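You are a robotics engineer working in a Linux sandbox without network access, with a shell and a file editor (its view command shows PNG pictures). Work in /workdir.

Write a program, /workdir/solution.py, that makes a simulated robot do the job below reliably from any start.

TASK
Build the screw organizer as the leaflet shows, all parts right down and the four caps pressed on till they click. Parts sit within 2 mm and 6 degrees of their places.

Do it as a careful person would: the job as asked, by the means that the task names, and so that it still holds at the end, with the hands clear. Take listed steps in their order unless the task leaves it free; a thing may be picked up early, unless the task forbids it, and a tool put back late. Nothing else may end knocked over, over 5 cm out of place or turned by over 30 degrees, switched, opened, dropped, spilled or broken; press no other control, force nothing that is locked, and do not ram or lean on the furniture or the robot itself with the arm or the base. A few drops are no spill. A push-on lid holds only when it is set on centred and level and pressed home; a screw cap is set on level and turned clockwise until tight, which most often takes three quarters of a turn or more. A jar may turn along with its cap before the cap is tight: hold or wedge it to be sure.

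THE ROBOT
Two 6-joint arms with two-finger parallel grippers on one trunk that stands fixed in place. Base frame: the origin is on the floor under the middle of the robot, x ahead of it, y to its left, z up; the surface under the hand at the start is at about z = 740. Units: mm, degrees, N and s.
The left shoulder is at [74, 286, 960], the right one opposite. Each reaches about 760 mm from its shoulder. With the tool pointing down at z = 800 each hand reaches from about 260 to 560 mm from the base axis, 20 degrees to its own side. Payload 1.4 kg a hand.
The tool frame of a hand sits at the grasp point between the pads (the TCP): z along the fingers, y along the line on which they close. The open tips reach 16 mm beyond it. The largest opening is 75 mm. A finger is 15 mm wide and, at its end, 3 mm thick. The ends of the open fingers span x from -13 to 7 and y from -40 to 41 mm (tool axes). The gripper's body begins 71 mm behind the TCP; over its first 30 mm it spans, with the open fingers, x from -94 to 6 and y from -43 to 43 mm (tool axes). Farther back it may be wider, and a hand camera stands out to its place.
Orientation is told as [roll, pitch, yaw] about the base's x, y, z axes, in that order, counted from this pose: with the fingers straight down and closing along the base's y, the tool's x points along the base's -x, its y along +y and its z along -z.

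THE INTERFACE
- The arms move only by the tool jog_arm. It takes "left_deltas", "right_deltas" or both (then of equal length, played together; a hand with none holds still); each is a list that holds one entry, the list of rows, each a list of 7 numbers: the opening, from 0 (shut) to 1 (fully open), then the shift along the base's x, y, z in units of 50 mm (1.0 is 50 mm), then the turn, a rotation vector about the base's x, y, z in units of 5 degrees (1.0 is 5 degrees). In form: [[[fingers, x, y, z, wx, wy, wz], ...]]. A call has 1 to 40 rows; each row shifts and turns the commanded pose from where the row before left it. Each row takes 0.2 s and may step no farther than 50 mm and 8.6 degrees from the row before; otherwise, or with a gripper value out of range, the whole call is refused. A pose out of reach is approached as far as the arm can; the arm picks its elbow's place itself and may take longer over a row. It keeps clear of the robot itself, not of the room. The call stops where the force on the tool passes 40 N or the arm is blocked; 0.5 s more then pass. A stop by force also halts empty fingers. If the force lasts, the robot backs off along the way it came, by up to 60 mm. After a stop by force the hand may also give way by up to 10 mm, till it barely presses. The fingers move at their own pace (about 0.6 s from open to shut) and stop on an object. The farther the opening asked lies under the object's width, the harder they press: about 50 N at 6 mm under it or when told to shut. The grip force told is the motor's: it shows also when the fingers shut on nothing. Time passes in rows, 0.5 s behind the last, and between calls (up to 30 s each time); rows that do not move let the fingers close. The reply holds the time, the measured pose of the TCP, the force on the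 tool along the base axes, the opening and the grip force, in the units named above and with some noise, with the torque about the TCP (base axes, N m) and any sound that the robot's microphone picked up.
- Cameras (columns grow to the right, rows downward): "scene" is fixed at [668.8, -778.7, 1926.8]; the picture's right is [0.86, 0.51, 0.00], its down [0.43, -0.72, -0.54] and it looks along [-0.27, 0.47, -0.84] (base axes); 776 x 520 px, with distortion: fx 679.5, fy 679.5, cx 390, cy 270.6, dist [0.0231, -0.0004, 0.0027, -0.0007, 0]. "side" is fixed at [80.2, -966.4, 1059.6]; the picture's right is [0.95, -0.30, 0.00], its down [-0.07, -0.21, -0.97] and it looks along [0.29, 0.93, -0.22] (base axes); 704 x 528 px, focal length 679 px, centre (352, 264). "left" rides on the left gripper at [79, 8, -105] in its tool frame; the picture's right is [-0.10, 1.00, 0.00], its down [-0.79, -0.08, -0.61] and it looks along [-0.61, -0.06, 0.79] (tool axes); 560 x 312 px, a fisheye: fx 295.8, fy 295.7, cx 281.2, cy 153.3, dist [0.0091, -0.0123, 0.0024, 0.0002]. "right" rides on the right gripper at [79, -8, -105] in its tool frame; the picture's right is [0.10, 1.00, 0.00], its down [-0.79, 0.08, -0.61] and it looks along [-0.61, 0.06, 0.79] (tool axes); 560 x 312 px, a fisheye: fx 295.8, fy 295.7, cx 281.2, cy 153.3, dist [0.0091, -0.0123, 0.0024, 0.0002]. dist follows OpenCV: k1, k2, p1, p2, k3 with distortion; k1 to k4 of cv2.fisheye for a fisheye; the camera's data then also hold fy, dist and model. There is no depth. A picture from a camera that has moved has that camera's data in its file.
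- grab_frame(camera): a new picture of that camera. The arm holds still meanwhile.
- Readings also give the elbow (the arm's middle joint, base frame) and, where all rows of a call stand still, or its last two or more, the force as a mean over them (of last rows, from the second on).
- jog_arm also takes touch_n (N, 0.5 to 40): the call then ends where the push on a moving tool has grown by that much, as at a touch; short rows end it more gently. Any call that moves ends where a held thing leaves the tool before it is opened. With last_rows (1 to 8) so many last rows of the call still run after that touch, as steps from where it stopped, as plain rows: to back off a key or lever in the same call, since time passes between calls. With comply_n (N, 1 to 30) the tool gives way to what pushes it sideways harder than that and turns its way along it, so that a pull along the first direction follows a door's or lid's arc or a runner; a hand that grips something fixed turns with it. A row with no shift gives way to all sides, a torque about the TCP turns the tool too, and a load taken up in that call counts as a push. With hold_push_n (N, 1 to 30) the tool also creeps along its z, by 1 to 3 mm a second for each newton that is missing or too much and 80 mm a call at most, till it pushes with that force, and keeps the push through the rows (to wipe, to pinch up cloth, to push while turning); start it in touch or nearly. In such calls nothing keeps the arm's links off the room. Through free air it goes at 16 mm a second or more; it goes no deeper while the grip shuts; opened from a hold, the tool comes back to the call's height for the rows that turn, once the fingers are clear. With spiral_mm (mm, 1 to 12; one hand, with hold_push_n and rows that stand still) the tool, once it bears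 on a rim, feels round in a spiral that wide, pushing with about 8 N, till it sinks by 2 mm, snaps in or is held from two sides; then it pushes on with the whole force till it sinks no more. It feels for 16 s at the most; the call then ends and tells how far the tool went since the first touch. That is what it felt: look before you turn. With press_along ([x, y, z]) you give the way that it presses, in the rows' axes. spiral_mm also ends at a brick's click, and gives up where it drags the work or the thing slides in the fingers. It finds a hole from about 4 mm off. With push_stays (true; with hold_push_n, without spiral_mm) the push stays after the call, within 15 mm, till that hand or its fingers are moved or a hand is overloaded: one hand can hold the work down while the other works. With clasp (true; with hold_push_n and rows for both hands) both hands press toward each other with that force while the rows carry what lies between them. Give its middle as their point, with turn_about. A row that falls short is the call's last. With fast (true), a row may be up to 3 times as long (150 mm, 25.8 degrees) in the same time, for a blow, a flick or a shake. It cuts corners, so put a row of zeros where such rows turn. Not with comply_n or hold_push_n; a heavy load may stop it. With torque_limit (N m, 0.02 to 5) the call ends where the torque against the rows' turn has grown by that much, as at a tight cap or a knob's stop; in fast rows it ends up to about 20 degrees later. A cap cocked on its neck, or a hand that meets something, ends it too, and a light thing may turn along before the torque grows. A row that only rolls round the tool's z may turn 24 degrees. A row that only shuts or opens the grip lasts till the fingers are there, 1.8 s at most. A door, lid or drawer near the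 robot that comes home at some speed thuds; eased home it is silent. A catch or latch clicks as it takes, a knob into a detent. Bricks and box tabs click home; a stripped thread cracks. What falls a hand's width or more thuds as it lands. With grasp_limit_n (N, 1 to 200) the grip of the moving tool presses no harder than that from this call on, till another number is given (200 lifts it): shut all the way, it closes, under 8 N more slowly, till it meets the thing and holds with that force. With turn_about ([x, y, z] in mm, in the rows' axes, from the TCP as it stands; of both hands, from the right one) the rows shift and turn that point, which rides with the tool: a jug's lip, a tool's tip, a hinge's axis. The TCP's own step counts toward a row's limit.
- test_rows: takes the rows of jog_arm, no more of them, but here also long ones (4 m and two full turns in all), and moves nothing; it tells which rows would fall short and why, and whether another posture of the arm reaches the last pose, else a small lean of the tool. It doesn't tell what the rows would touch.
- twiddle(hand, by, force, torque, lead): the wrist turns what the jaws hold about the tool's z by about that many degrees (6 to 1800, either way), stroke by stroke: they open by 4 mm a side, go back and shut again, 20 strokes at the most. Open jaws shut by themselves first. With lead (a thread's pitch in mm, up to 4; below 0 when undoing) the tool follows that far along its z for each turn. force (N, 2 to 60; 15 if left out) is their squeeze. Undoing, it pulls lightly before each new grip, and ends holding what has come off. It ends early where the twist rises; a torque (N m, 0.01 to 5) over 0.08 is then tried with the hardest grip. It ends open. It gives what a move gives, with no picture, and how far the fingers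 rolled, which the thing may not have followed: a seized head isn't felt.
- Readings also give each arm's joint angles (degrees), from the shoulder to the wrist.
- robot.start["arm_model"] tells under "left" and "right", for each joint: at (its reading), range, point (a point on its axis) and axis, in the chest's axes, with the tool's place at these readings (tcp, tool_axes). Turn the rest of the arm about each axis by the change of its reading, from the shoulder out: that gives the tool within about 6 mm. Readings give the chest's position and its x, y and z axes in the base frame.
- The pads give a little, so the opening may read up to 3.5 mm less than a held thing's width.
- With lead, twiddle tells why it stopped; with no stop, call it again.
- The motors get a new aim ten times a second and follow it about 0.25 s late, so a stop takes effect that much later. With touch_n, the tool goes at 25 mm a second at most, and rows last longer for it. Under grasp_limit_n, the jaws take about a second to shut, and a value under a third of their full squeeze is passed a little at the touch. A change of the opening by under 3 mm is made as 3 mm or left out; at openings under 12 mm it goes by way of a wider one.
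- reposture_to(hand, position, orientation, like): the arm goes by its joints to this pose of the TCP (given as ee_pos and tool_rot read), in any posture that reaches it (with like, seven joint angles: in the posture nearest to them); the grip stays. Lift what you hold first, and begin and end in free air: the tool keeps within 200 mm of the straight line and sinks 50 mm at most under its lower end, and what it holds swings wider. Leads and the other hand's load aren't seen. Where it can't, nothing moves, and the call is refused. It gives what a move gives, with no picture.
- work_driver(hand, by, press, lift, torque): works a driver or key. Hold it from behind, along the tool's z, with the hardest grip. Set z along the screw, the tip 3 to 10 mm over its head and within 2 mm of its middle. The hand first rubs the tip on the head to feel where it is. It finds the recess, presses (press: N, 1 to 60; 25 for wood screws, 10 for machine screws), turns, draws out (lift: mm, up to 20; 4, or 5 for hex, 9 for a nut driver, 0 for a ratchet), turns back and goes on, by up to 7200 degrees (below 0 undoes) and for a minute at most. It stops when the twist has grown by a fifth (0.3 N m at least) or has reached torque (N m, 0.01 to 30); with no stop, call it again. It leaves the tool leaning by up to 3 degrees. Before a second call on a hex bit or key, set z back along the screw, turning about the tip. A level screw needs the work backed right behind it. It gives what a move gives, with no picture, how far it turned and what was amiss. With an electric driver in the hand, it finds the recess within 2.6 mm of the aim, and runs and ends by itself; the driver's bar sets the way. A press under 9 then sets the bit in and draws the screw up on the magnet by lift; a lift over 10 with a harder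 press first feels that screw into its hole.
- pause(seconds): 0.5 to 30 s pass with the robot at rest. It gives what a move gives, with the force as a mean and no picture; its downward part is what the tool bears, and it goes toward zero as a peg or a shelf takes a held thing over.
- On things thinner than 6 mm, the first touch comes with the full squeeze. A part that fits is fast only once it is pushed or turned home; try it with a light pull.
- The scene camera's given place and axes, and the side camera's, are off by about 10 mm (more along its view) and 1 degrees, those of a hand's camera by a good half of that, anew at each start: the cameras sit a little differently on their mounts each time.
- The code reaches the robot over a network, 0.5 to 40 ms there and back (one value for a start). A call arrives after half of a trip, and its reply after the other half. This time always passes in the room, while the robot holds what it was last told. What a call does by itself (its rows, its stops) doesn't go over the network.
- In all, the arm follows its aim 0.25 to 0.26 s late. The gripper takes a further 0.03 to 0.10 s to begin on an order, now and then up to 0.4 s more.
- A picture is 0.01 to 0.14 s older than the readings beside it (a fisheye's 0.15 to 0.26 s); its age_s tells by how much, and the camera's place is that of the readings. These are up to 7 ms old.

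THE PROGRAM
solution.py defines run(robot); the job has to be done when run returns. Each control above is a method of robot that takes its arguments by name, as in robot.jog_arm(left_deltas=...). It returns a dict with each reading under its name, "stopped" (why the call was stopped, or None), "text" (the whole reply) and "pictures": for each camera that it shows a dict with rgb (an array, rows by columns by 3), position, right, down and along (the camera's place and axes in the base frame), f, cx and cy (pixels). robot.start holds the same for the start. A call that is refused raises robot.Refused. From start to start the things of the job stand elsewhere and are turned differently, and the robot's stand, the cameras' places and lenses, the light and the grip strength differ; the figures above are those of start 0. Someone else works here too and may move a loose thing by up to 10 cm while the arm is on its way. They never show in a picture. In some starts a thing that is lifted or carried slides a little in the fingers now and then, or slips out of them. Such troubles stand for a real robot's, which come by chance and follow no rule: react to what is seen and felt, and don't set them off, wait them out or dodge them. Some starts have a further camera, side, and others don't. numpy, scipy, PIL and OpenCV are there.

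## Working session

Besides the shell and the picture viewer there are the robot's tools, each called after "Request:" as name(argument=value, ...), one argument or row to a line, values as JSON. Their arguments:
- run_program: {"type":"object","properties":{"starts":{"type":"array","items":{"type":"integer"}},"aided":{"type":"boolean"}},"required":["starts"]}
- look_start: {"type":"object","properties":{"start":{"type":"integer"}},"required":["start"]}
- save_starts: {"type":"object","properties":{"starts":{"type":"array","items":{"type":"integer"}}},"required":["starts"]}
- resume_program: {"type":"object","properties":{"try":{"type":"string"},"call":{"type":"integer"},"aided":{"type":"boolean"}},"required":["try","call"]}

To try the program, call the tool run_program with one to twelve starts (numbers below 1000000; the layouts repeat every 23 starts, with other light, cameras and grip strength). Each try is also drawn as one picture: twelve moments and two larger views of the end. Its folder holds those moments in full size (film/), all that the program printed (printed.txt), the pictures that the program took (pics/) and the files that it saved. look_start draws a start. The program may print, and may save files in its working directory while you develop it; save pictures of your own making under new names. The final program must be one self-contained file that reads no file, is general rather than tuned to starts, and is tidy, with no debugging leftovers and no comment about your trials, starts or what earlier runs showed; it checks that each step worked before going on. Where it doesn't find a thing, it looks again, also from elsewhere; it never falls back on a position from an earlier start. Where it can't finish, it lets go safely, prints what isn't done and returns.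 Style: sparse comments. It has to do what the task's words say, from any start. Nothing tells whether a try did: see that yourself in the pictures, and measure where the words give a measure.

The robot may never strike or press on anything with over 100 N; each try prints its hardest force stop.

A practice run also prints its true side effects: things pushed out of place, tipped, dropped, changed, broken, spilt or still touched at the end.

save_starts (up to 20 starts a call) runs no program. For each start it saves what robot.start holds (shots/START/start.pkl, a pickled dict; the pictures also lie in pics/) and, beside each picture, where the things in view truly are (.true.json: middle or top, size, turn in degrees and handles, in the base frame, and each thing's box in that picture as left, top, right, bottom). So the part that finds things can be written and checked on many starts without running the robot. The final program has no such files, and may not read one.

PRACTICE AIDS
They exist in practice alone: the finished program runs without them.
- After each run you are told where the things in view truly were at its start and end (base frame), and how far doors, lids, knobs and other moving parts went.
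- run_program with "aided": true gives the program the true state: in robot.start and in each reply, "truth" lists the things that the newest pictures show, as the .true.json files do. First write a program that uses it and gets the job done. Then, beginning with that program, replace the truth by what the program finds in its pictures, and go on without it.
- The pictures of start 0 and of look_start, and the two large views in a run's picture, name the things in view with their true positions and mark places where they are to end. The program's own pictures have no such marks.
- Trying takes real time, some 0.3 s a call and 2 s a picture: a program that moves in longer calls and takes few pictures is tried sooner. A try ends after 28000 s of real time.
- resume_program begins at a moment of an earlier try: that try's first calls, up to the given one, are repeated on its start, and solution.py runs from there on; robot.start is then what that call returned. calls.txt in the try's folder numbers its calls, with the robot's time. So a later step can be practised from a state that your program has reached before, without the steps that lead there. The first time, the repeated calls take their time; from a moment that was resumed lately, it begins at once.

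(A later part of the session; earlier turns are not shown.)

```bash
cd /workdir && cat src/m_insert.py src/p_main.py dev/full.py dev/log.py
```

```text
# ---------------------------------------------------------------- setting a part in

HOVER, DIP, WALL_SLOPE = 4, 5, 11


class Insertion:
    """Sets the part that an arm holds into a site, watched by its own camera and the other hand's."""

    def __init__(self, handler, planner, arm, site):
        self.handler, self.scene, self.mover, self.arm, self.site = handler, handler.scene, handler.mover, arm, site
        self.part, self.kind = arm.part, arm.part.kind
        reach = planner.place(arm, self.kind, site, self.mover.room(), inv(squared(arm.grip, arm.planned))[None], np.array([arm.width]))
        arm.grip, arm.planned = arm.grip @ inv(reach.twins[0]), arm.planned @ inv(reach.twins[0])
        arm.take(arm.read)
        self.release, self.lean = reach.stances[0]
        keys = move(site, self.kind.keys)
        self.mates = [p for key in keys for p in self.scene.parts
                      if p.kind is self.kind.mate and p.site is not None and norm(p.site[:2, 3] - key[:2]) < 40]
        self.first = norm(move(self.scene.kit, keys) - arm.chain.root).argmin()
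        self.cameras, self.grip = [arm], arm.grip

    def goal(self, height):
        """The part's pose at a height over the site, in line with its mates as they stand."""
        T = shift(Z, height) @ self.site
        if self.mates:
            keys = move(T, self.kind.keys)
            wanted = np.array([move(mate.T @ inv(mate.site), key) for mate, key in zip(self.mates, keys)])
            swing = np.cross(unit(keys[-1] - keys[0]), unit(wanted[-1] - wanted[0]))
            T = nudge(T, np.r_[(wanted - keys).mean(0) * [1, 1, 0], swing * Z])
        return leaned(self.kind, T, self.lean)

    def crossing(self, rim):
        """The pose at a rim and which keys pass it. A wall goes in by one corner and leans on that post for room."""
        T, keys = self.goal(self.kind.rims[rim]), self.kind.keys
        if self.kind not in WALLS:
            return T, np.ones(len(keys), bool)
        k, side = (self.first + rim) % 2, np.sign(keys[self.first, 0])
        slope = turn(Y, side * WALL_SLOPE / norm(keys[1] - keys[0]) / DEG)
        return T @ shift(X, side * (-2, 1)[rim]) @ pose(keys[k]) @ slope @ pose(-keys[k]), np.arange(2) == k

    def tool_for(self, T):
        return T @ inv(self.arm.grip)

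    def drift(self):
        """How the keys move for a radian of the shoulder."""
        arm = self.arm
        return slopes(lambda q: move(arm.model.tool(q) @ arm.grip, self.kind.keys).mean(1), arm.q)[:, 1]

    def hover(self, rim, aside):
        """The tool pose from which the shoulder alone dips the keys through a rim, and the errors against it."""
        arm, keys, way = self.arm, self.kind.keys, self.drift()
        T, passing = self.crossing(rim)
        q = arm.model.solve(self.tool_for(pose(self.site[:3, :2] @ aside) @ T))
        tool = arm.model.tool(q + SHOULDER_JOINT * HOVER / way[2])
        allowed = 0.5 * self.kind.play * np.where(passing, 1, 2.5)[:, None]

        def errors(tools):
            off = move(tools @ arm.grip, keys) - move(tool @ arm.grip, keys)
            level = (off - off[..., 2:] * way / way[2]) @ self.site[:3, :2] / allowed
            return np.concatenate([level.reshape(off.shape[:-2] + (-1,)), off[..., 2] / 2,
                                   gap(tools, tool)[..., 3:] / (1.5 * DEG)], -1)

        return tool, errors

    def offset(self, rim):
        """Where the keys that pass a rim are against it, in the site's axes."""
        T, passing = self.crossing(rim)
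        return (move(self.part.T, self.kind.keys) - move(T, self.kind.keys))[passing].mean(0) @ self.site[:3, :3]

    def height(self):
        return (self.kind.foot(self.part.T) - self.kind.foot(self.site))[2, 3]

    def bundle(self, views):
        arm, mates = self.arm, self.mates
        tool = views[0].T @ inv(arm.model.mount())
        self.part.T = tool @ arm.grip
        return Bundle([self.part] + mates, [tool[:3, 3]] + [m.kind.foot(m.site)[:3, 3] for m in mates],
                      [tool @ squared(arm.grip, arm.planned)] + [m.site for m in mates],
                      [spread((0.8, 0.6, 0.8), (0.8, 1, 0.8), tool)] + [m.kind.slack(m.site) for m in mates],
                      views, self.scene.bodies(self.part, *mates))

    def doubt(self, views, rim):
        """How loosely some views would fix the keys against their places, measured by the play."""
        bundle, total = self.bundle(views), []
        cov = bundle.foresee()
        for k, key in enumerate(move(self.part.T, self.kind.keys)):
            K = bundle.change(0, key) - (bundle.change(1 + k, key) if self.mates else 0)
            K = self.site[:3, :3].T @ K[:3] / np.r_[self.kind.play, 1][:, None]
            total.append(np.trace(K @ cov @ K.T))
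        return np.sqrt(np.average(total, weights=0.15 + self.crossing(rim)[1]))

    def post_watcher(self, rim):
        """Brings the other hand's camera to where it adds most to what the own one sees."""
        arm, other = self.arm, self.arm.other
        keys = move(self.part.T, self.kind.keys)[self.crossing(rim)[1]]
        spot, nearest = keys.mean(0), 140 + norm(keys - keys.mean(0)).max()
        q = arm.model.rough(np.array([arm.tool] + [self.tool_for(self.goal(h)) for h in (self.release, self.kind.rims[0] + 40)]))

        def aim(hand, camera, bodies):
            L = lever(spot, camera[:3, 3])
            hand.lens.T, hand.lens.cov = camera, L @ spread(0.15, 0.1) @ L.T
            hand.lens.blockers = bodies
            return hand.lens

        def cost(q, cameras):
            to = cameras[:, :3, 3] - spot
            return norm(to) / 130 + (unit(to) @ unit(own.eye - spot)) ** 2 + 1.5 * RANDOM.random(len(q))

        own, other.asked = aim(arm, arm.tool @ arm.model.mount(), arm.bodies()), 0
        busy = np.concatenate(self.mover.cloud(arm, q), 1).reshape(-1, 3)
        bands = [(3, 25), (25, 60)] if self.kind is CAP else [(12, 40), (40, 75)]
        postures, cameras = map(np.concatenate, zip(*(
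            self.mover.vantages(other, spot, (nearest, 420), band, cost, 20, busy) for band in bands)))
        doubts = np.array([self.doubt([own, aim(other, camera, arm.bodies() + other.bodies(posture))], rim)
                           for posture, camera in zip(postures, cameras)])
        note('  watcher', np.sort(doubts)[::10], len(doubts), 'own', self.doubt([own], rim).round(2))
        if any(self.mover.try_go(other, postures[k]) for k in np.argsort(doubts)[:6]):
            self.cameras = [arm, other]
        elif len(self.cameras) == 1:
            self.cameras = [arm, *self.scene.mounts]

    def measure(self, afresh=False):
        """Finds the part in the hand and its mates in new pictures; afresh, it may have slid."""
        arm, views = self.arm, self.scene.shoot(*self.cameras)
        if not any(view.placed and view.fisheye for view in views):
            raise Trouble('the kit is not where it was')
        for again in (afresh, True):
            if again:
                self.handler.regrip(arm, views, 1.5, 2.5)
            qualities = self.bundle(views).fit()
            note('   bundle', qualities, gap(inv(arm.tool) @ self.part.T @ inv(arm.planned), np.eye(4)) / np.repeat([1, DEG], 3),
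                 *[gap(m.T, m.site) / np.repeat([1, DEG], 3) for m in self.mates])
            if qualities[0] > 0.45:
                arm.grip = inv(arm.tool) @ self.part.T
                break
        else:
            arm.take(arm.read)
            arm.misses += 1
            raise Trouble(f'the {self.kind.name} is not seen in the hand')
        if norm(move(arm.grip, self.kind.keys) - move(self.grip, self.kind.keys)).max() > 9:
            raise Trouble(f'the {self.kind.name} has slid in the hand')

    def line_up(self, rim, aside):
        for look in range(5):
            tool, errors = self.hover(rim, aside)
            note('  lineup', errors(self.arm.tool))
            if look and abs(errors(self.arm.tool)).max() < 1.2:
                return
            if apart(tool, self.arm.tool)[0] > 4:
                self.arm.line(tool, 25)
            self.arm.trim(errors, 6)
            self.measure()

    def pass_rim(self, rim):
        """Dips the keys through a rim. Each miss tells where the gap is not, and so where to try next."""
        arm, play = self.arm, self.kind.play
        gaps, odds, aside = RANDOM.standard_t(3, (400, 2)) * 0.4, np.ones(400), np.zeros(2)
        for attempt in range(6):
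            self.line_up(rim, aside)
            for deeper in (0, 3):
                arm.dip(-(self.offset(rim)[2] + DIP + deeper) / self.drift()[2], False)
                felt = -self.offset(rim)[2]
                self.measure()
                note(' DIP', self.kind.name, rim, attempt, 'felt %.1f seen %.1f' % (felt, -self.offset(rim)[2]), self.offset(rim), aside)
                if self.offset(rim)[2] < -2.2:
                    return
            odds *= np.where((abs(gaps - self.offset(rim)[:2]) < 0.8 * play).all(1), 0.3, 1)
            likely = (abs(gaps[:, None] - gaps) < 0.6 * play).all(2) @ odds
            aside = gaps[likely.argmax()]
            arm.dip((HOVER - self.offset(rim)[2]) / self.drift()[2], True)
            if attempt == 2:
                self.post_watcher(rim)
                self.measure(True)
        arm.misses += 1
        for mate in self.mates:
            mate.home = False
        raise Trouble(f'the {self.kind.name} does not go in')

    def seat(self):
        """Lowers the part and presses it home."""
        arm = self.arm
        if self.kind in WALLS:
            arm.line(self.tool_for(self.goal(EARLY)), 25, False)
        if self.release:
            return
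        arm.line(self.tool_for(self.goal(-1.5)), 30, False)
        if self.kind is CAP and self.mates:
            self.handler.bear_down(arm, self.part, self.part.T[:3, 3], (6, 13, 19, 24, 28))
            return
        for force in (4, 9, 15):
            arm.press(-force * Z, arm.tool[:3, 3])
            felt, f = self.height(), arm.force
            self.measure()
            note(' PRESS', force, 'felt %.1f seen %.1f' % (felt, self.height()), f, False)
            if self.height() < 0.8:
                break
        arm.rest(3)

    def run(self):
        arm, part, clicks = self.arm, self.part, self.arm.clicks
        self.mover.come(arm, self.tool_for(self.crossing(0)[0]), Z, 12)
        for rim in range(len(self.kind.rims)):
            if not rim or self.kind in WALLS:
                self.post_watcher(rim)
                self.measure(True)
            self.pass_rim(rim)
        self.seat()
        part.site, part.clicked = self.site, arm.clicks > clicks
        self.handler.open(arm)
        self.mover.leave(arm, upward(arm.tool))
        return self.scene.shoot(*self.cameras)


# ---------------------------------------------------------------- the job

PATIENCE = 10


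class Builder:
    def __init__(self, robot):
        self.scene = Scene(robot)
        self.mover = Mover(self.scene)
        self.looker, self.planner = Looker(self.scene, self.mover), Planner(self.scene, self.mover)
        self.handler = Handler(self.scene, self.mover)
        self.part = self.site = None

    def open_sites(self, kind):
        return [site for site in kind.sites if not any(part.site is site for part in self.scene.parts)]

    def carry(self, part, site):
        """Takes a part to a site, through as many hands as it needs. Gives pictures of it as it was let go."""
        for _ in range(5):
            holds, T = self.planner.holds(part, site)
            if not part.held:
                self.handler.pick(holds[0], part, T)
            elif len(holds) > 1:
                self.handler.hand_over(*holds[:2], self.planner.meetings(part.kind, *holds[:2], 6))
            else:
                return Insertion(self.handler, self.planner, holds[0].arm, site).run()
        raise Trouble(f'the {part.kind.name} does not come to lie right in the hand')

    def locate(self, part, views):
        """Finds a part that was let go in or over its site. Gives how high its keys stand."""
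        kind, site, others, views = part.kind, part.site, self.scene.bodies(part), list(views)
        rise = max(part.T[2, 3] - site[2, 3], 0)
        middle = shift(Z, -rise / 2) @ part.T
        for look in range(4):
            if look or not views:
                views += self.looker.close_up(part, views) or self.scene.shoot(*self.scene.mounts)
            home = refit(part.solid, site, kind.foot(site), kind.slack(site), views, others)
            free = refit(part.solid, middle, middle, spread((0.8, 0.8, 1 + rise / 2), 2), views, others, 2)
            fit = free if free.score > home.score + 0.06 * home.count else home
            note(' LOCATE', 'home', gap(home.T, site) / np.repeat([1, DEG], 3), 'q %.2f n %d s %.0f' % (home.quality, home.count, home.score),
                 'free', gap(free.T, site) / np.repeat([1, DEG], 3), 'q %.2f n %d s %.0f' % (free.quality, free.count, free.score))
            if fit.quality > 0.5 and fit.count > 50:
                break
        off = move(fit.T, kind.keys) - move(site, kind.keys)
        if fit.quality < 0.4 or norm(off[:, :2]).max() > 6 or fit.T[2, 2] < 0.96:
            part.site, part.certain = None, False
            raise Trouble(f'the {kind.name} is not in its place')
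        part.T, part.certain = fit.T, True
        return off[:, 2]

    def finish(self, part, views=()):
        """Checks a part that was let go in its site, and pushes it down until it is home."""
        snaps = part.kind is CAP
        for force in (22, 28, 32, None) if snaps else (5, 10, 18, None):
            if snaps and part.clicked:
                note(' FINAL', '[0]')
                part.T, part.home = part.site, True
                return
            rises = self.locate(part, views)
            if rises.max() < (1.5 if force is None else -np.inf if snaps else 1):
                note(' FINAL', gap(part.T, part.site) / np.repeat([1, DEG], 3))
                part.home = True
                return
            if force:
                along = np.clip((rises - rises.mean()) @ part.kind.keys[:, 0] / 8, -40, 40) * bool(part.kind.stock)
                spot = move(part.T, np.array([along, 0, part.solid.high[2]]))
                views = self.handler.push(*self.planner.poke(part, spot, rises.mean()), part, rises.mean(), force)
        part.site = None
        raise Trouble(f'the {part.kind.name} does not go down')

    def next_job(self):
        """The part to work on and where it is to go, or None when all are home."""
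        parts = self.scene.parts
        if self.part is not None and self.part.held:
            return self.part, self.site
        for part in parts:
            if part.site is not None and not part.home:
                return part, part.site
        for kind in ORDER:
            sites = self.open_sites(kind)
            if sites:
                cap = kind in (POST, LONG_DIVIDER) and self.planner.walled_in()
                if cap:
                    return cap, self.planner.free_hole(cap)
                loose = [part for part in parts if part.kind is kind and part.site is None and part.T is not None]
                if not loose:
                    raise Trouble(f'no {kind.name} is found')
                return self.planner.jobs(kind, loose, sites)[0]

    def step(self):
        """Deals with one more part; tells whether there was one."""
        self.scene.follow_kit()
        job = self.next_job()
        if job is None:
            return False
        part, site = self.part, self.site = job
        views = self.carry(part, site) if part.site is None else []
        if any(site is hole for hole in CAP_HOLDER):
            self.locate(part, views)
            part.site = None
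        else:
            self.finish(part, views)
        self.part = None
        return True

    def get_clear(self):
        """Notes what the hands have lost and raises them off the work."""
        for arm in self.scene.arms:
            if arm.part is not None:
                arm.rest()
                if arm.opening < arm.width - GIVE:
                    arm.part.held, arm.part.T, arm.part = False, None, None
        if all(arm.part is self.part is not None for arm in self.scene.arms):
            self.handler.open(self.scene.arms[0])
        for arm in self.scene.arms:
            if arm.part is not None:
                arm.part.held = True
            if self.mover.spare(arm, arm.q[None], NOBODY)[0] < 0:
                self.mover.leave(arm, upward(arm.tool))
            if arm.part is None and self.mover.spare(arm, arm.q[None])[0] < -15:
                arm.line(self.mover.clear(arm, arm.tool, -arm.tool[:3, 2], BACK_OFF))

    def take_stock(self):
        """Finds out where the kit and all loose parts are."""
        scene = self.scene
        if not scene.mounts and not scene.find_kit():
            for arm in scene.arms:
                self.mover.park(arm)
            raise Trouble('the kit is not found')
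        self.get_clear()
        scene.follow_kit()
        for part in scene.parts:
            if part.T is not None and not part.certain and not part.held and part.site is None:
                part.views = []
                self.looker.inspect(part)
        if any(part.T is None for part in scene.parts):
            self.looker.find_missing()

    def build(self):
        troubles = collections.Counter()
        while max(troubles.values(), default=0) < PATIENCE:
            try:
                self.take_stock()
                while self.step():
                    pass
                return
            except (Trouble, self.scene.robot.Refused) as trouble:
                note('TROUBLE', trouble)
                print('Trying again:', trouble)
                troubles[sum(part.home for part in self.scene.parts)] += 1
                if self.part is not None:
                    self.part.fails += 1

    def withdraw(self):
        """Sets down what is still held and takes both hands away."""
        for _ in range(4):
            try:
                self.get_clear()
                for arm in self.scene.arms:
                    if arm.part is not None:
                        self.handler.put_down(arm, self.planner.resting_place(arm))
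                for arm in self.scene.arms:
                    self.mover.park(arm)
                return
            except (Trouble, self.scene.robot.Refused) as trouble:
                print('Withdrawing:', trouble)


def run(robot):
    builder = Builder(robot)
    builder.build()
    builder.withdraw()
    left = collections.Counter(part.kind.name for part in builder.scene.parts if not part.home)
    if left:
        print('Not in place:', ', '.join(f'{count} x {name}' for name, count in left.items()))
    else:
        print('The organizer is built.')
import os, traceback
def save_state(b, robot, name):
    sc=b.scene
    def site(s,kind):
        return None if s is None else [k for k,t in enumerate(kind.sites+CAP_HOLDER) if t is s][0]
    st=dict(parts=[(p.T,site(p.site,p.kind),p.held,p.fails,p.certain,p.home,p.clicked) for p in sc.parts],mounts=sc.mounts,slid=sc.slid,start=robot.start,
            job=None if b.part is None else (sc.parts.index(b.part),site(b.site,b.part.kind)),
            arms=[(dict(x=a.model.x,P=a.model.P,kit=a.model.kit),{k:v for k,v in vars(a).items() if k not in('robot','chain','lens','model','part','other')},
                   None if a.part is None else sc.parts.index(a.part)) for a in sc.arms], n=robot.n)
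    pickle.dump(st,open(name,'wb'))
def load_state(b, st):
    sc=b.scene; sc.mounts=st['mounts']; sc.slid=st['slid']
    for p,(T,k,p.held,p.fails,p.certain,p.home,p.clicked) in zip(sc.parts,st['parts']):
        p.T=T; p.site=None if k is None else (p.kind.sites+CAP_HOLDER)[k]
    if st['job']: b.part=sc.parts[st['job'][0]]; b.site=(b.part.kind.sites+CAP_HOLDER)[st['job'][1]]
    for a,(m,d,k) in zip(sc.arms,st['arms']):
        vars(a.model).update(m); vars(a).update(d); a.part=None if k is None else sc.parts[k]
def run(robot):
    robot=Logged(robot); st=None
    if RESUME:
        st=pickle.load(open(RESUME,'rb')); robot.start=st['start']; robot.n=st['n']
    b=Builder(robot); t0=_time.time(); robot.deadline=t0+60*MINUTES
    seq=PLANS.get(int(os.getcwd().split('start')[-1].split('_')[0])) if 'start' in os.getcwd() else globals().get('SEQ')
    if seq:
        full=b.open_sites; seq=[(ORDER['plxwsc'.index(g[0])],[int(c) for c in g[1:]]) for g in seq.split()]
        def staged(kind):
            for k,idx in seq:
                left=[s for s in full(k) if any(s is k.sites[i] for i in idx)]
                if left: return left if k is kind else []
            return []
        b.open_sites=staged
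    def mark(word):
        save_state(b,robot,'state%d.pkl'%robot.n)
        note('===',word,sum(p.home for p in b.scene.parts),'call',robot.n,'t',getattr(robot,'t',0),'real %.0f cpu %.0f'%(_time.time()-t0,_time.process_time()))
    step=b.step
    def logged_step():
        mark('step'); return step()
    b.step=logged_step
    try:
        if st: load_state(b,st)
        b.build(); b.withdraw()
    except TimeUp: note('time is up')
    except Exception: note(traceback.format_exc()); print(traceback.format_exc()[-300:])
    finally:
        mark('end'); print('home',sum(p.home for p in b.scene.parts)); robot.dump()
import pickle, time as _time
class TimeUp(BaseException): pass
class Logged:
    deadline=1e99
    def __init__(self, robot):
        self._r=robot; self.start=robot.start; self.Refused=robot.Refused; self.calls=[]; self.n=0
    def __getattr__(self, name):
        f=getattr(self._r,name)
        def call(**kw):
            if _time.time()>self.deadline: raise TimeUp
            try: r=f(**kw)
            except self.Refused as e:
                self.calls.append((name,kw,e)); raise
            self.calls.append((name,kw,r)); self.n+=1
            if 'time_s' in r: self.t=r['time_s']
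            return r
        return call
    def dump(self):
        def slim(r):
            if isinstance(r,Exception): return RuntimeError(str(r))
            r=dict(r)
            if r.get('pictures'): r['pictures']={k:{**p,'rgb':cv2.imencode('.png',np.ascontiguousarray(p['rgb']))[1]} for k,p in r['pictures'].items()}
            return r
        pickle.dump((self.start,[(n,k,slim(r)) for n,k,r in self.calls]),open('log.pkl','wb'))
_LOG=open('dev.txt','a',buffering=1)
def note(*a):
    with np.printoptions(precision=2,suppress=True,linewidth=200): print(*a,file=_LOG)
```

```bash
cd /workdir && sed -n 130,155p src/g_room.py; cat src/b_models.py; cat build.py rp.py rec.py env.py edit.py ds.py
```

```text
    def come(self, arm, T, way, least=15):
        """Travels to where a straight move to the tool pose T can begin, and gives that pose."""
        start = self.clear(arm, T, way, least)
        self.make_way(arm, arm.model.rough(nudge(T, np.outer(np.linspace(0, 1, 5), gap(start, T)))))
        self.go(arm, arm.model.solve(start))
        return start

    def approach(self, arm, T):
        """Travels to a tool pose close to the other hand, the last of the way along the fingers."""
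        backs = T @ shift(Z, -np.arange(0, 100, 10))
        q = arm.model.rough(backs)
        count = max(np.cumprod(arm.chain.room(q) > 1).sum(), 1)
        k = np.minimum(self.spare(arm, q[:count]), 2).argmax()
        if not self.try_go(arm, arm.model.solve(backs[k])):
            raise Trouble('no free way to the other hand')
        if k:
            arm.line(T)

    def leave(self, arm, way, least=15):
        return arm.line(self.clear(arm, arm.tool, way, least), 60)

    def vantages(self, arm, target, distances, elevations, cost, count, others=None):
        """Free postures from which the hand's camera looks at a point, cheapest first, with the camera's poses."""
        n = 6000
        up, around = RANDOM.uniform(*elevations, n) * DEG, RANDOM.uniform(0, 2 * np.pi, n)


# ---------------------------------------------------------------- the gripper, in its tool frame

def finger(sign, *sections):
    """A finger with its pad at y = 0, from cross-sections (z, x from, x to, y from, y to)."""
    rings = [[(x, sign * y, z) for x in (x0, x1) for y in (y0, y1)] for z, x0, x1, y0, y1 in sections]
    return Solid(*[Piece(a + b, BLACK) for a, b in zip(rings, rings[1:])])


FULL_OPEN = 75
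FINGER_SEEN = {s: finger(s, (12.7, -5.7, 7.15, -0.4, 1.85), (-14.85, -31.2, 7.95, 0.85, 6.4),
                         (-55.1, -61.7, 8.45, 2.4, 22.65), (-62, -61.7, 8.45, 2.4, 22.65)) for s in SIGNS}
FINGER = {s: finger(s, (16, -6, 6, 0, 3), (-15, -33, 8, 0, 6.5), (-40, -60, 8, 2, 17), (-53, -94, 8, 2, 22),
                    (-64, -94, 8, 2, 23)) for s in SIGNS}
PALM = Solid(box((-96, 8), span(50), (-86, -64), BLACK), box((-97, -14), span(31), (-104, -86), BLACK),
             box((-75, -14), span(31), (-195, -104), BLACK), box((-14, 70), span(15), (-131, -113), BLACK),
             Piece([(x, y, z) for x, z in ((89, -97), (69, -113), (85, -134), (105, -118)) for y in span(22)], BLACK))
LINKS = (Solid(box(span(38), span(38), (-20, 290), UNKNOWN)), Solid(box(span(36), span(34), (-20, 270), UNKNOWN)),
         Solid(box((-95, -28), span(33), span(33), BLACK), box((-85, 34), span(36), (-105, -30), BLACK)))


def gripper(T, opening, fingers=FINGER):
    return [Body(fingers[s], T @ shift(Y, s * opening / 2)) for s in SIGNS] + [Body(PALM, T)]


def finger_points(opening):
    """Points on both fingers, for one opening or several."""
    return np.concatenate([FINGER[s].skin(6) + np.multiply.outer(s * opening / 2, Y)[..., None, :] for s in SIGNS], -2)


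# ---------------------------------------------------------------- the kit

MAT_Z, BASE_Z, GROOVE_Z = 9, 27, 23
STOCK = (-87, -29, 29, 87)
CORNERS = ((-70, -100), (70, -100), (70, 100), (-70, 100))
GROOVE_X, NOTCH_Y, RACK_Y, HOLDER_Y = 22.5, 33.2, 310, 168


def fixed_kit():
    def block(xs, ys, top, *cuts):
        return Body(Solid(box(xs, ys, (MAT_Z, top), PINE), *cuts))

    bodies = [Body(Solid(box(span(114.8), span(415), (0, MAT_Z), MAT))),
              block(span(87.8), span(117.8), BASE_Z,
                    *[box(span(7.45, x), span(7.45, y), (BASE_Z - 13, BASE_Z), PINE, True) for x, y in CORNERS],
                    *[box(span(3.8, s * GROOVE_X), span(96.5), (GROOVE_Z, BASE_Z), PINE, True) for s in SIGNS]),
              block(span(103.7), span(17.8, HOLDER_Y), 22,
                    *[box(span(8.1, x), span(8.1, HOLDER_Y), (MAT_Z, 22), PINE, True) for x in STOCK]),
              block(span(103.7), span(15, -HOLDER_Y), 19,
                    *[rod(x, -HOLDER_Y, 4.5, (MAT_Z, 19), PINE, True) for x in STOCK])]
    for s in SIGNS:
        bodies += [block(span(5, s * 95), span(49.2), 16.2), block(span(39.3), span(5, s * 125), 16.2)]
        for y in (RACK_Y + s * 45, -RACK_Y + s * 54):
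            bodies.append(block(span(99.8), span(6.8, y), 22.8,
                                *[box(span(4.2, x), span(6.8, y), (MAT_Z, 22.8), PINE, True) for x in STOCK]))
    return bodies


KIT = fixed_kit()


class Kind:
    """A kind of part; twins are the turns that leave it looking the same.

    On its way into a site it passes rims at the given heights, where its keys must be in line with its
    mates to within play (along and across).
    """

    def __init__(self, name, solid, twins, sites, pinches, stock, mate, rims, keys, play):
        self.name, self.solid, self.twins, self.pinches, self.mate, self.rims = name, solid, twins, pinches, mate, rims
        self.material = solid.adds[0].material
        self.sites = [pose(p) @ turn(Z, yaw) for p, yaw in sites]
        self.keys, self.play = np.array(keys, float), np.array(play)
        self.stock = [pose([x, y, MAT_Z - solid.low[2]]) @ turn(Z, 90) for x, y in stock]

    def foot(self, T):
        return T @ shift(Z, self.solid.low[2])

    def slack(self, site):
        """The covariance, about its foot, of a part that rests in a site."""
        along, across = 0.6 * self.play
        swing = across / self.solid.high[0] / DEG
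        return spread((along, across, 0.2), (0.6, min(swing, 0.6), swing), site)

    def grasps(self):
        """Tool poses in the part's frame, the part's width between the pads, and a cost for a weak hold."""
        pad = np.insert(grid(np.arange(-29, 7, 2), np.arange(-13, 16, 2)), 1, 0, 1)
        pad = pad[FINGER[1].holds(pad + 0.5 * Y)]
        found = []
        for axis, width, anchors, backs, step in self.pinches:
            ways = move(turn(axis, np.arange(0, 360, step)), np.roll(axis, 1)[None])[:, 0]
            G = np.array([(way, anchor - back * way) for anchor in anchors for way in ways for back in backs])
            G = frame(axis, G[:, 0], G[:, 1])
            area = np.min([self.solid.holds(move(G, pad + s * (width / 2 - 0.5) * Y)).sum(1) for s in SIGNS], 0) * 4
            ok = (area >= 30) & (move(inv(G), self.solid.corners)[..., 2].min(1) > -52)
            cost = 25 / area[ok] + (norm(G[ok, :2, 3]) / 70) ** 2 + 2 * (width > 60)
            found.append((G[ok], np.full(ok.sum(), float(width)), cost))
        return [np.concatenate(column) for column in zip(*found)]


def panel(name, material, length, height, notches, sites, stock, mate, rims, play, key=None):
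    a, h = length / 2, height / 2
    solid = Solid(box(span(a), span(3), span(h), material),
                  *[box(span(3.85, x), span(3), zs, material, True) for x, zs in notches])
    along = np.linspace(10 - a, a - 10, int(length / 12))
    rim = np.vstack([grid(along, [0], (8 - h, h - 8)), grid((8 - a, a - 8), [0], (-8, 8))])
    twins = turn(Z, (0, 180)) if notches else products(turn(Z, (0, 180)), turn(X, (0, 180)))
    pinches = [(Y, 6, rim, (0, 6), 7.5)] + [(s * Z, height, grid(along[1::2], [0], [0]), (13.7, 16), 7.5) for s in SIGNS]
    return Kind(name, solid, twins, sites, pinches, stock, mate, rims, grid(span(key or a), [0], [-h]), play)


POST = Kind('corner post',
            Solid(box(span(12), span(12), (-23, 35), WALNUT), box(span(7), span(7), (-35, -23), WALNUT),
                  box((6, 12), span(3.5), (-23, 35), WALNUT, True), box(span(3.5), (6, 12), (-23, 35), WALNUT, True),
                  rod(0, 0, 4, (23, 35), WALNUT, True)),
            turn(Z, [0]), [((x, y, BASE_Z + 23), 90 * k) for k, (x, y) in enumerate(CORNERS)],
            [(axis, 24, grid([0], [0], heights), backs, step) for axis in (X, Y, -X, -Y)
             for heights, backs, step in (((29, 20, 8, -4, -15), (0, 7), 7.5), ((32, -19), (11, 15), 2))]
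            + [(s * Z, 70, [np.zeros(3)], (6, 10, 14), 2.5) for s in SIGNS], [], None, [12],
            grid(span(7), span(7), [-35]), (0.5, 0.5))
LONG_DIVIDER = panel('long divider', CHERRY, 191, 56, [(s * NOTCH_Y, (1.5, 28)) for s in SIGNS],
                     [((s * GROOVE_X, 0, GROOVE_Z + 28), 90) for s in SIGNS], [(x, -RACK_Y) for x in STOCK[2:]],
                     None, [4], (1, 0.8))
CROSS_DIVIDER = panel('cross divider', CHERRY, 131, 52, [(s * GROOVE_X, (-26, 1)) for s in SIGNS],
                      [((0, s * NOTCH_Y, BASE_Z + 26), 0) for s in SIGNS], [(x, -RACK_Y) for x in STOCK[:2]],
                      LONG_DIVIDER, [52, 25.5], (0.85, 0.85), GROOVE_X)
LONG_WALL = panel('long wall', PINE, 187, 57, [], [((s * 70, 0, BASE_Z + 28.5), 90) for s in SIGNS],
                  [(x, RACK_Y) for x in STOCK[2:]], POST, [58, 58], (2, 0.5))
SHORT_WALL = panel('short wall', PINE, 127, 57, [], [((0, s * 100, BASE_Z + 28.5), 0) for s in SIGNS],
                   [(x, RACK_Y) for x in STOCK[:2]], POST, [58, 58], (2, 0.5))
CAP = Kind('cap', Solid(rod(0, 0, (14.9, 14.9, 10, 3), (-6, 5, 6.7, 8), WALNUT),
                        rod(0, 0, (2.6, 3.8, 3.8), (-14, -12.6, -6), PINE)),
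           turn(Z, np.arange(0, 360, 15)), [((x, y, BASE_Z + 58 + 6), 0) for x, y in CORNERS],
           [(s * Y, 30, [np.zeros(3)], (5, 8, 11, 14), 7.5) for s in SIGNS], [], POST, [8], [(0, 0, -14)], (0.7, 0.7))
CAP_HOLDER = [pose([x, -HOLDER_Y, 25]) for x in STOCK]
CAP_TIPPED = 34
WALLS = (LONG_WALL, SHORT_WALL)
ORDER = (POST, LONG_DIVIDER, CROSS_DIVIDER, *WALLS, CAP)


class Part(Body):
    """One loose part. T is None while it is not known where it is.

    site is the place that it was let go in, and home tells that it was seen right down in it.
    """

    def __init__(self, kind, T=None):
        super().__init__(kind.solid, T)
        self.kind, self.site, self.fails = kind, None, 0
        self.held = self.clicked = self.home = False
        self.views, self.certain = [], T is not None

    def settle(self, fit, views):
        """Takes the pose found in some pictures."""
        self.T, self.views = fit.T, seeing(views, self.kind, fit.T)
        self.certain = fit.quality > 0.55 and fit.lead > 22 and len(self.views) > 1
import sys,glob
src=''.join(open(f).read() for f in sorted(glob.glob('/workdir/src/*.py')))
opts=dict(RESUME=None,STEPS=60,MINUTES=70,PLANS={})
for extra in sys.argv[1:]:
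    if ':' in extra:
        k,v=extra.split(':')
        for s in k.split(','): opts['PLANS'][int(s)]=v
    elif '=' in extra: k,v=extra.split('='); opts[k]=int(v) if v.isdigit() else '/workdir/runs/'+v
    else: src+='\n\n'+open(f'/workdir/dev/{extra}.py').read()
src+='\n'+''.join(f'{k}={v!r}\n' for k,v in opts.items())
open('/workdir/solution.py','w').write(src)
compile(src,'solution.py','exec'); print(len(src.splitlines()),'lines')
"""Replay helper: G, rob = prepare('014_start59'); hook things; go()."""
import os,sys,pickle; os.environ['OMP_NUM_THREADS']='1'; os.environ['OPENBLAS_NUM_THREADS']='1'
import numpy as np, cv2
np.set_printoptions(precision=2,suppress=True,linewidth=190)
class Done(BaseException): pass
class Replay:
    Refused=RuntimeError
    def __init__(s,folder,last):
        s.start,s.calls=pickle.load(open(folder+'/log.pkl','rb')); s.n=0; s.last=min(last,len(s.calls))
    def __getattr__(s,name):
        def call(**kw):
            if s.n>=s.last: raise Done
            n,k,r=s.calls[s.n]; s.n+=1
            assert n==name,(n,name,s.n)
            if isinstance(r,Exception): raise r
            r=dict(r)
            if r.get('pictures'): r['pictures']={k:{**p,'rgb':cv2.imdecode(p['rgb'],1)} for k,p in r['pictures'].items()}
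            return r
        return call
def prepare(name,last=10**9):
    folder='/workdir/runs/'+name; src=open('/workdir/runs/sol%s.py'%name[:3]).read()
    d='/tmp/rp%d_%s'%(os.getpid(),name); os.makedirs(d,exist_ok=True); os.chdir(d)
    G={'__name__':'sol'}; exec(compile(src,'sol','exec'),G); rob=Replay(folder,last)
    G['Logged'].dump=lambda s:None; G['save_state']=lambda *a:None
    def go():
        try: G['run'](rob)
        except Done: pass
    return G,rob,go
"""rec.py 014_start54 [last call]: replays a run; records every refit call in a neutral form."""
from rp import *
import inspect
name=os.path.basename(sys.argv[1].rstrip('/')); G,rob,go=prepare(name,int(sys.argv[2]) if len(sys.argv)>2 else 10**9); out=[]
names={id(k.solid):k.name for k in G['ORDER']}
names.update({id(G['FINGER_SEEN'][s]):'F%d'%s for s in (-1,1)}); names[id(G['PALM'])]='P'; names.update({id(s):'L%d'%i for i,s in enumerate(G['LINKS'])})
def bl(B): return [(names[id(b.solid)],b.T.copy()) for b in B if id(b.solid) in names]
g0=G['Scene']._grab
def grab(self,name):
    v=g0(self,name); v.call=rob.n-1; return v
G['Scene']._grab=grab
r0=G['refit']
def refit(solid,T,pivot,cov,views,others,*a,**k):
    fit=r0(solid,T,pivot,cov,views,others,*a,**k); L=inspect.stack()[1].frame.f_locals; arm=L.get('arm'); ex={}
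    if arm is not None and arm.part is not None: ex=dict(mount=arm.model.mount(),planned=arm.planned,hand=arm.hand,grip=arm.grip)
    out.append(dict(who=inspect.stack()[1].function,kind=names[id(solid)],T=T,pivot=pivot,cov=cov,others=bl(others),fit=fit.T,q=fit.quality,n=fit.count,call=rob.n,**ex,
        views=[dict(call=v.call,name=v.name,T=v.T.copy(),cast=v.cast,robot=bl(v.robot)) for v in views]))
    return fit
G['refit']=refit
go(); print(name,rob.n,len(rob.calls),len(out))
pickle.dump(out,open('/workdir/runs/'+name+'/fits.pkl','wb'))
import os; os.environ['OMP_NUM_THREADS']='1'; os.environ['OPENBLAS_NUM_THREADS']='1'
import time,glob,sys
from tools import *
for f in sorted(glob.glob('/workdir/src/*.py')): exec(compile(open(f).read(),f,'exec'))
np.set_printoptions(precision=2,suppress=True,linewidth=170)
def kitc(s):
    t=truth(s); w=[o['centre'] for o in t if 'wall' in o['name'] or 'divider' in o['name']]
    C={0:(395,-120),9:(395,30),14:(395,30),17:(395,-20),2:(445,30),8:(445,30),3:(445,-70),6:(445,-70),11:(445,-20),13:(445,-20),21:(445,-120),7:(545,-220),10:(545,-220),20:(545,-220),22:(545,-120)}
    return np.array(C.get(s%23,(495,30)),float)
def kitT(s): return pose([*kitc(s),740])
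def overlay(v,B,k=2,others=[],im=None):
    if im is None: im=cv2.resize(np.clip(v.smooth*1.3,0,255).astype(np.uint8),None,fx=k,fy=k,interpolation=cv2.INTER_CUBIC)
    o=Outline(v,B,others,v.eye,2,1.5)
    t,w=o.match(np.zeros(6),0.8)
    for u,ww in zip(o.pixels,w):
        cv2.circle(im,tuple(np.round(((u+.5)*k-.5)*16).astype(int)),8,(0,255,0) if ww>.5 else (255,0,255),-1,cv2.LINE_AA,4)
    return im
def rp(f):
    p=json.load(open(f[:-4]+'.json')); p['rgb']=cv2.imread(f)[...,::-1].copy(); return p
class Fake:
    Refused=RuntimeError
    def __init__(s,start): s.start=start
class Replay:
    Refused=RuntimeError
    def __init__(s,folder,check=True):
        s.start,s.calls=pickle.load(open(folder+'/log.pkl','rb')); s.n=0; s.t=0
    def __getattr__(s,name):
        def call(**kw):
            n,k,r=s.calls[s.n]; s.n+=1
            assert n==name,(n,name,s.n)
            if isinstance(r,Exception): raise r
            r=dict(r); s.t=r.get('time_s',s.t)
            if r.get('pictures'): r['pictures']={k:{**p,'rgb':cv2.imdecode(p['rgb'],1)} for k,p in r['pictures'].items()}
            return r
        return call
VERB=[True]
def note(*a):
    if VERB[0]: print(*a)
SOLIDS={k.name:k.solid for k in ORDER}; SOLIDS.update({'F%d'%s:FINGER_SEEN[s] for s in SIGNS}); SOLIDS['P']=PALM; SOLIDS.update({'L%d'%i:s for i,s in enumerate(LINKS)})
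KINDS={k.name:k for k in ORDER}
class Rec:
    def __init__(s,folder):
        folder='/workdir/runs/'+folder; s.start,s.calls=pickle.load(open(folder+'/log.pkl','rb')); s.fits=pickle.load(open(folder+'/fits.pkl','rb'))
    def view(s,d):
        p=s.calls[d['call']][2]['pictures'][d['name']]; v=View({**p,'rgb':cv2.imdecode(p['rgb'],1)})
        v.T=d['T']; v.cast=d['cast']; v.robot=[Body(SOLIDS[n],T) for n,T in d['robot']]; return v
    def get(s,f): return [s.view(d) for d in f['views']], KIT+[Body(SOLIDS[n],T) for n,T in f['others']]
    def show(s,f,T=None,k=2,crop=None):
        views,others=s.get(f); ims=[]
        for v in views:
            b=Body(SOLIDS[f['kind']],f['fit'] if T is None else T); im=overlay(v,[b],k,others)
            if crop:
                c=v.project(b.T[:3,3][None])[0]; x,y=np.clip(c-np.array(crop)/2,0,v.size-crop).astype(int); im=im[y*k:(y+crop[1])*k,x*k:(x+crop[0])*k]
            ims.append(im)
        return ims
def sub(name,old,new,count=1):
    p='/workdir/src/'+name+'.py'; s=open(p).read()
    assert s.count(old)>=1,(name,old[:70],'missing'); assert count!=1 or s.count(old)==1,(name,old[:70],s.count(old))
    open(p,'w').write(s.replace(old,new))
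def between(name,a,b,new):
    p='/workdir/src/'+name+'.py'; s=open(p).read()
    assert s.count(a)==1,(name,a,s.count(a)); i=s.index(a); j=s.index(b,i+len(a)) if b else len(s)
    open(p,'w').write(s[:i]+new+s[j:])
from env import *
def extract(folder):
    start,calls=pickle.load(open(folder+'/log.pkl','rb')); arms={h:Arm(Fake(start),h) for h in ('left','right')}; out=[]; t=0
    cmd={h:a.chain.tool(a.read) for h,a in arms.items()}; read={h:a.read for h,a in arms.items()}
    for n,(name,kw,r) in enumerate(calls):
        if name!='jog_arm' or isinstance(r,Exception): continue
        h='left' if 'left_deltas' in kw else 'right'; a=arms[h]; rows=np.array(kw[h+'_deltas'][0]); Ts=[cmd[h]]
        for row in rows: Ts.append(nudge(Ts[-1],row[1:]*np.repeat([50,5*DEG],3)))
        new={k:b._motors(r) for k,b in arms.items()}; o='left' if h=='right' else 'right'
        bad=bool(r['stopped'] or 'short by' in r['text'])
        out.append(dict(n=n,hand=h,aims=a.chain.solve(np.array(Ts)),before=read[h],after=new[h],other=new[o]-read[o],oq=new[o],t=r['time_s'],bad=bad,grip=rows[-1,0],opening=r[h+'_opening'],
                        text=[l for l in r['text'].split('\n') if not l.startswith(('left_','right_','chest','time_s'))],force=r.get(h+'_mean force',r[h+'_ft_force']),wrench=np.r_[r[h+'_ft_force'],r[h+'_ft_torque']]))
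        read=new; cmd[h]=a.chain.tool(new[h]) if bad else Ts[-1]
    return out
if __name__=='__main__':
    D={}
    for f in sorted(glob.glob('runs/%s_*'%sys.argv[1])):
        if os.path.exists(f+'/log.pkl'): D[f[5:]]=extract(f)
    pickle.dump(D,open('ds%s.pkl'%sys.argv[1],'wb'))
```

```bash
cd /workdir && cat t66.py | head -40; for s in 70 73 77 82; do echo == $s; grep -n "TEXT" runs/015_start$s/dev.txt | cut -c1-420 | awk '!s[substr($0,index($0,"TEXT"),60)]++' | head -8; done; cat dev/stops.py
```

```text
from t65 import *
out={}
def step(s): return lambda x:np.round(x/s)*s
F={'none':lambda x:x*1.0000001,'.01deg':step(.002),'.1deg':step(.02),'.001deg':step(.0002),'1e-3rad':step(1e-3/(5*DEG)),'1e-4rad':step(1e-4/(5*DEG)),'.05deg':step(.01),'.02':step(.004),'r3':step(.001),
   'cum.01':lambda x:np.diff(step(.002)(np.cumsum(x,0)),axis=0,prepend=0)}
for name in D:
    if not name.startswith('015'): continue
    start,calls=pickle.load(open('runs/'+name+'/log.pkl','rb'))
    for h in ('left','right'):
        M=[m for m in moves(name,h) if m['q'][2]-KINK>22*DEG]
        for dec,f in F.items():
            acc=np.zeros(9); at={}
            for n,(nm,kw,r) in enumerate(calls):
                if h+'_deltas' in kw:
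                    rows=np.array(kw[h+'_deltas'][0])[:,1:]; acc=acc+np.r_[(step(.002)(rows)-rows)[:,:3].sum(0)*50,(f(rows)-rows)[:,3:].sum(0)*5*DEG,(f(rows)-rows)[:,:3].sum(0)*50]; at[n]=acc
            for m in M:
                r=BIAS+BIAS_PER_LOAD*m['load']+m['way']*(FRICTION+FRICTION_PER_LOAD*abs(m['load']))-m['e']; a=at[m['n']]
                for j in np.flatnonzero(m['far']):
                    out.setdefault(dec,[]).append((r[j],np.linalg.solve(m['J'],a[:6]*[1,1,1,0,0,0])[j],np.linalg.solve(m['J'],a[:6]*[0,0,0,1,1,1])[j],np.linalg.solve(m['J'],np.r_[a[6:]-a[:3],0,0,0])[j]))
for dec,v in out.items():
    v=np.array(v)/DEG; v=v[abs(v[:,0]-v[:,1])<1.5]; print(dec,len(v),v.std(0).round(3).tolist(),np.linalg.lstsq(v[:,1:],v[:,0],rcond=None)[0],'%.4f %.4f'%((v[:,0]-v[:,1]).std(),(v[:,0]-v[:,1]-v[:,2]).std()))
== 70
647:TEXT left ['left hand out of reach, approached as far as the arm can: row 32 (row 32: the arm would meet the other arm; short by 3.0 mm and 0.0 degrees)']
649:TEXT right ['right hand out of reach, approached as far as the arm can: row 1 (row 1: the arm would meet the other arm; short by 22.0 mm and 1.0 degrees)']
== 73
809:TEXT right ["right hand out of reach, approached as far as the arm can: row 1 (row 1: the arm can't take that pose from this posture; short by 27.0 mm and 4.0 degrees)"]
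1143:TEXT left ['stops so far: 1', 'stopped in row 5 (left hand): the arm was blocked; the commanded pose is now the measured one']
1145:TEXT left ['stops so far: 1']
1155:TEXT right ['stops so far: 1']
== 77
1289:TEXT left ['heard: snap']
1343:TEXT right ['right hand out of reach, approached as far as the arm can: row 2 (row 2: the arm would meet the other arm; short by 8.0 mm and 1.0 degrees)', 'heard: snap']
1412:TEXT right ['heard: thud, thud, thud', 'stopped in row 11 (right hand): the held thing left the tool; the commanded pose is now the measured one']
== 82
1018:TEXT right ['right hand out of reach, approached as far as the arm can: row 29 (row 29: the arm would meet the other arm; short by 8.0 mm and 1.0 degrees)']
1287:TEXT left ['heard: thud']
def stops(b, robot):
    sc=b.scene; sc.find_kit()
    for arm in sc.arms: b.mover.park(arm)
    arm=sc.arms[1]; sc.shoot(arm); arm.asked=0
    def probe(tag):
        c=arm.aim.copy(); out=[]
        for w in (1,-1):
            q=arm.send(list(np.linspace(arm.aim,c+w*3*DEG,5)[1:])+[c+w*3*DEG]*3); out.append((arm.aim-q)/DEG)
        arm.take(arm.send(np.linspace(arm.aim,c,3)[1:])); note(tag,'centre',(out[0]+out[1]).ravel()/2-arm._lead(c,0)/DEG,'band',(out[0]-out[1]).ravel()/2)
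    home=pose([0,-30,130])@turn(Y,170)
    b.mover.go(arm,arm.model.solve(home)); sc.shoot(arm); probe('start'); probe('again')
    for name,opt,z in (('touch',dict(touch_n=6),30),('touch',dict(touch_n=6),30),('force',{},-90)):
        arm.line(home); arm.line(shift(Z,-70)@home)
        d=gap(shift(Z,z-130)@home,arm.tool)
        try: arm.follow(arm.model.solve(nudge(arm.tool,np.outer(ease(12),d))),False,**opt); note('no stop',arm.tool[:3,3],arm.force)
        except Trouble as t: note(t,arm.tool[:3,3],arm.force)
        arm.line(home); probe('after '+name)
        arm.regain(); note('regained',robot.calls[-1][2]['text'][:200].replace('\n',' | ') if isinstance(robot.calls[-1][2],dict) else robot.calls[-1][2],arm.tool[:3,3]); probe('after regain')
    # out of reach
    try: arm.send([arm.chain.solve(shift(X,600)@arm.chain.tool(arm.aim))*[1,1,0,1,1,1]+[0,0,KINK,0,0,0]]*0+[arm.aim])
    except Trouble as t: note(t)
```

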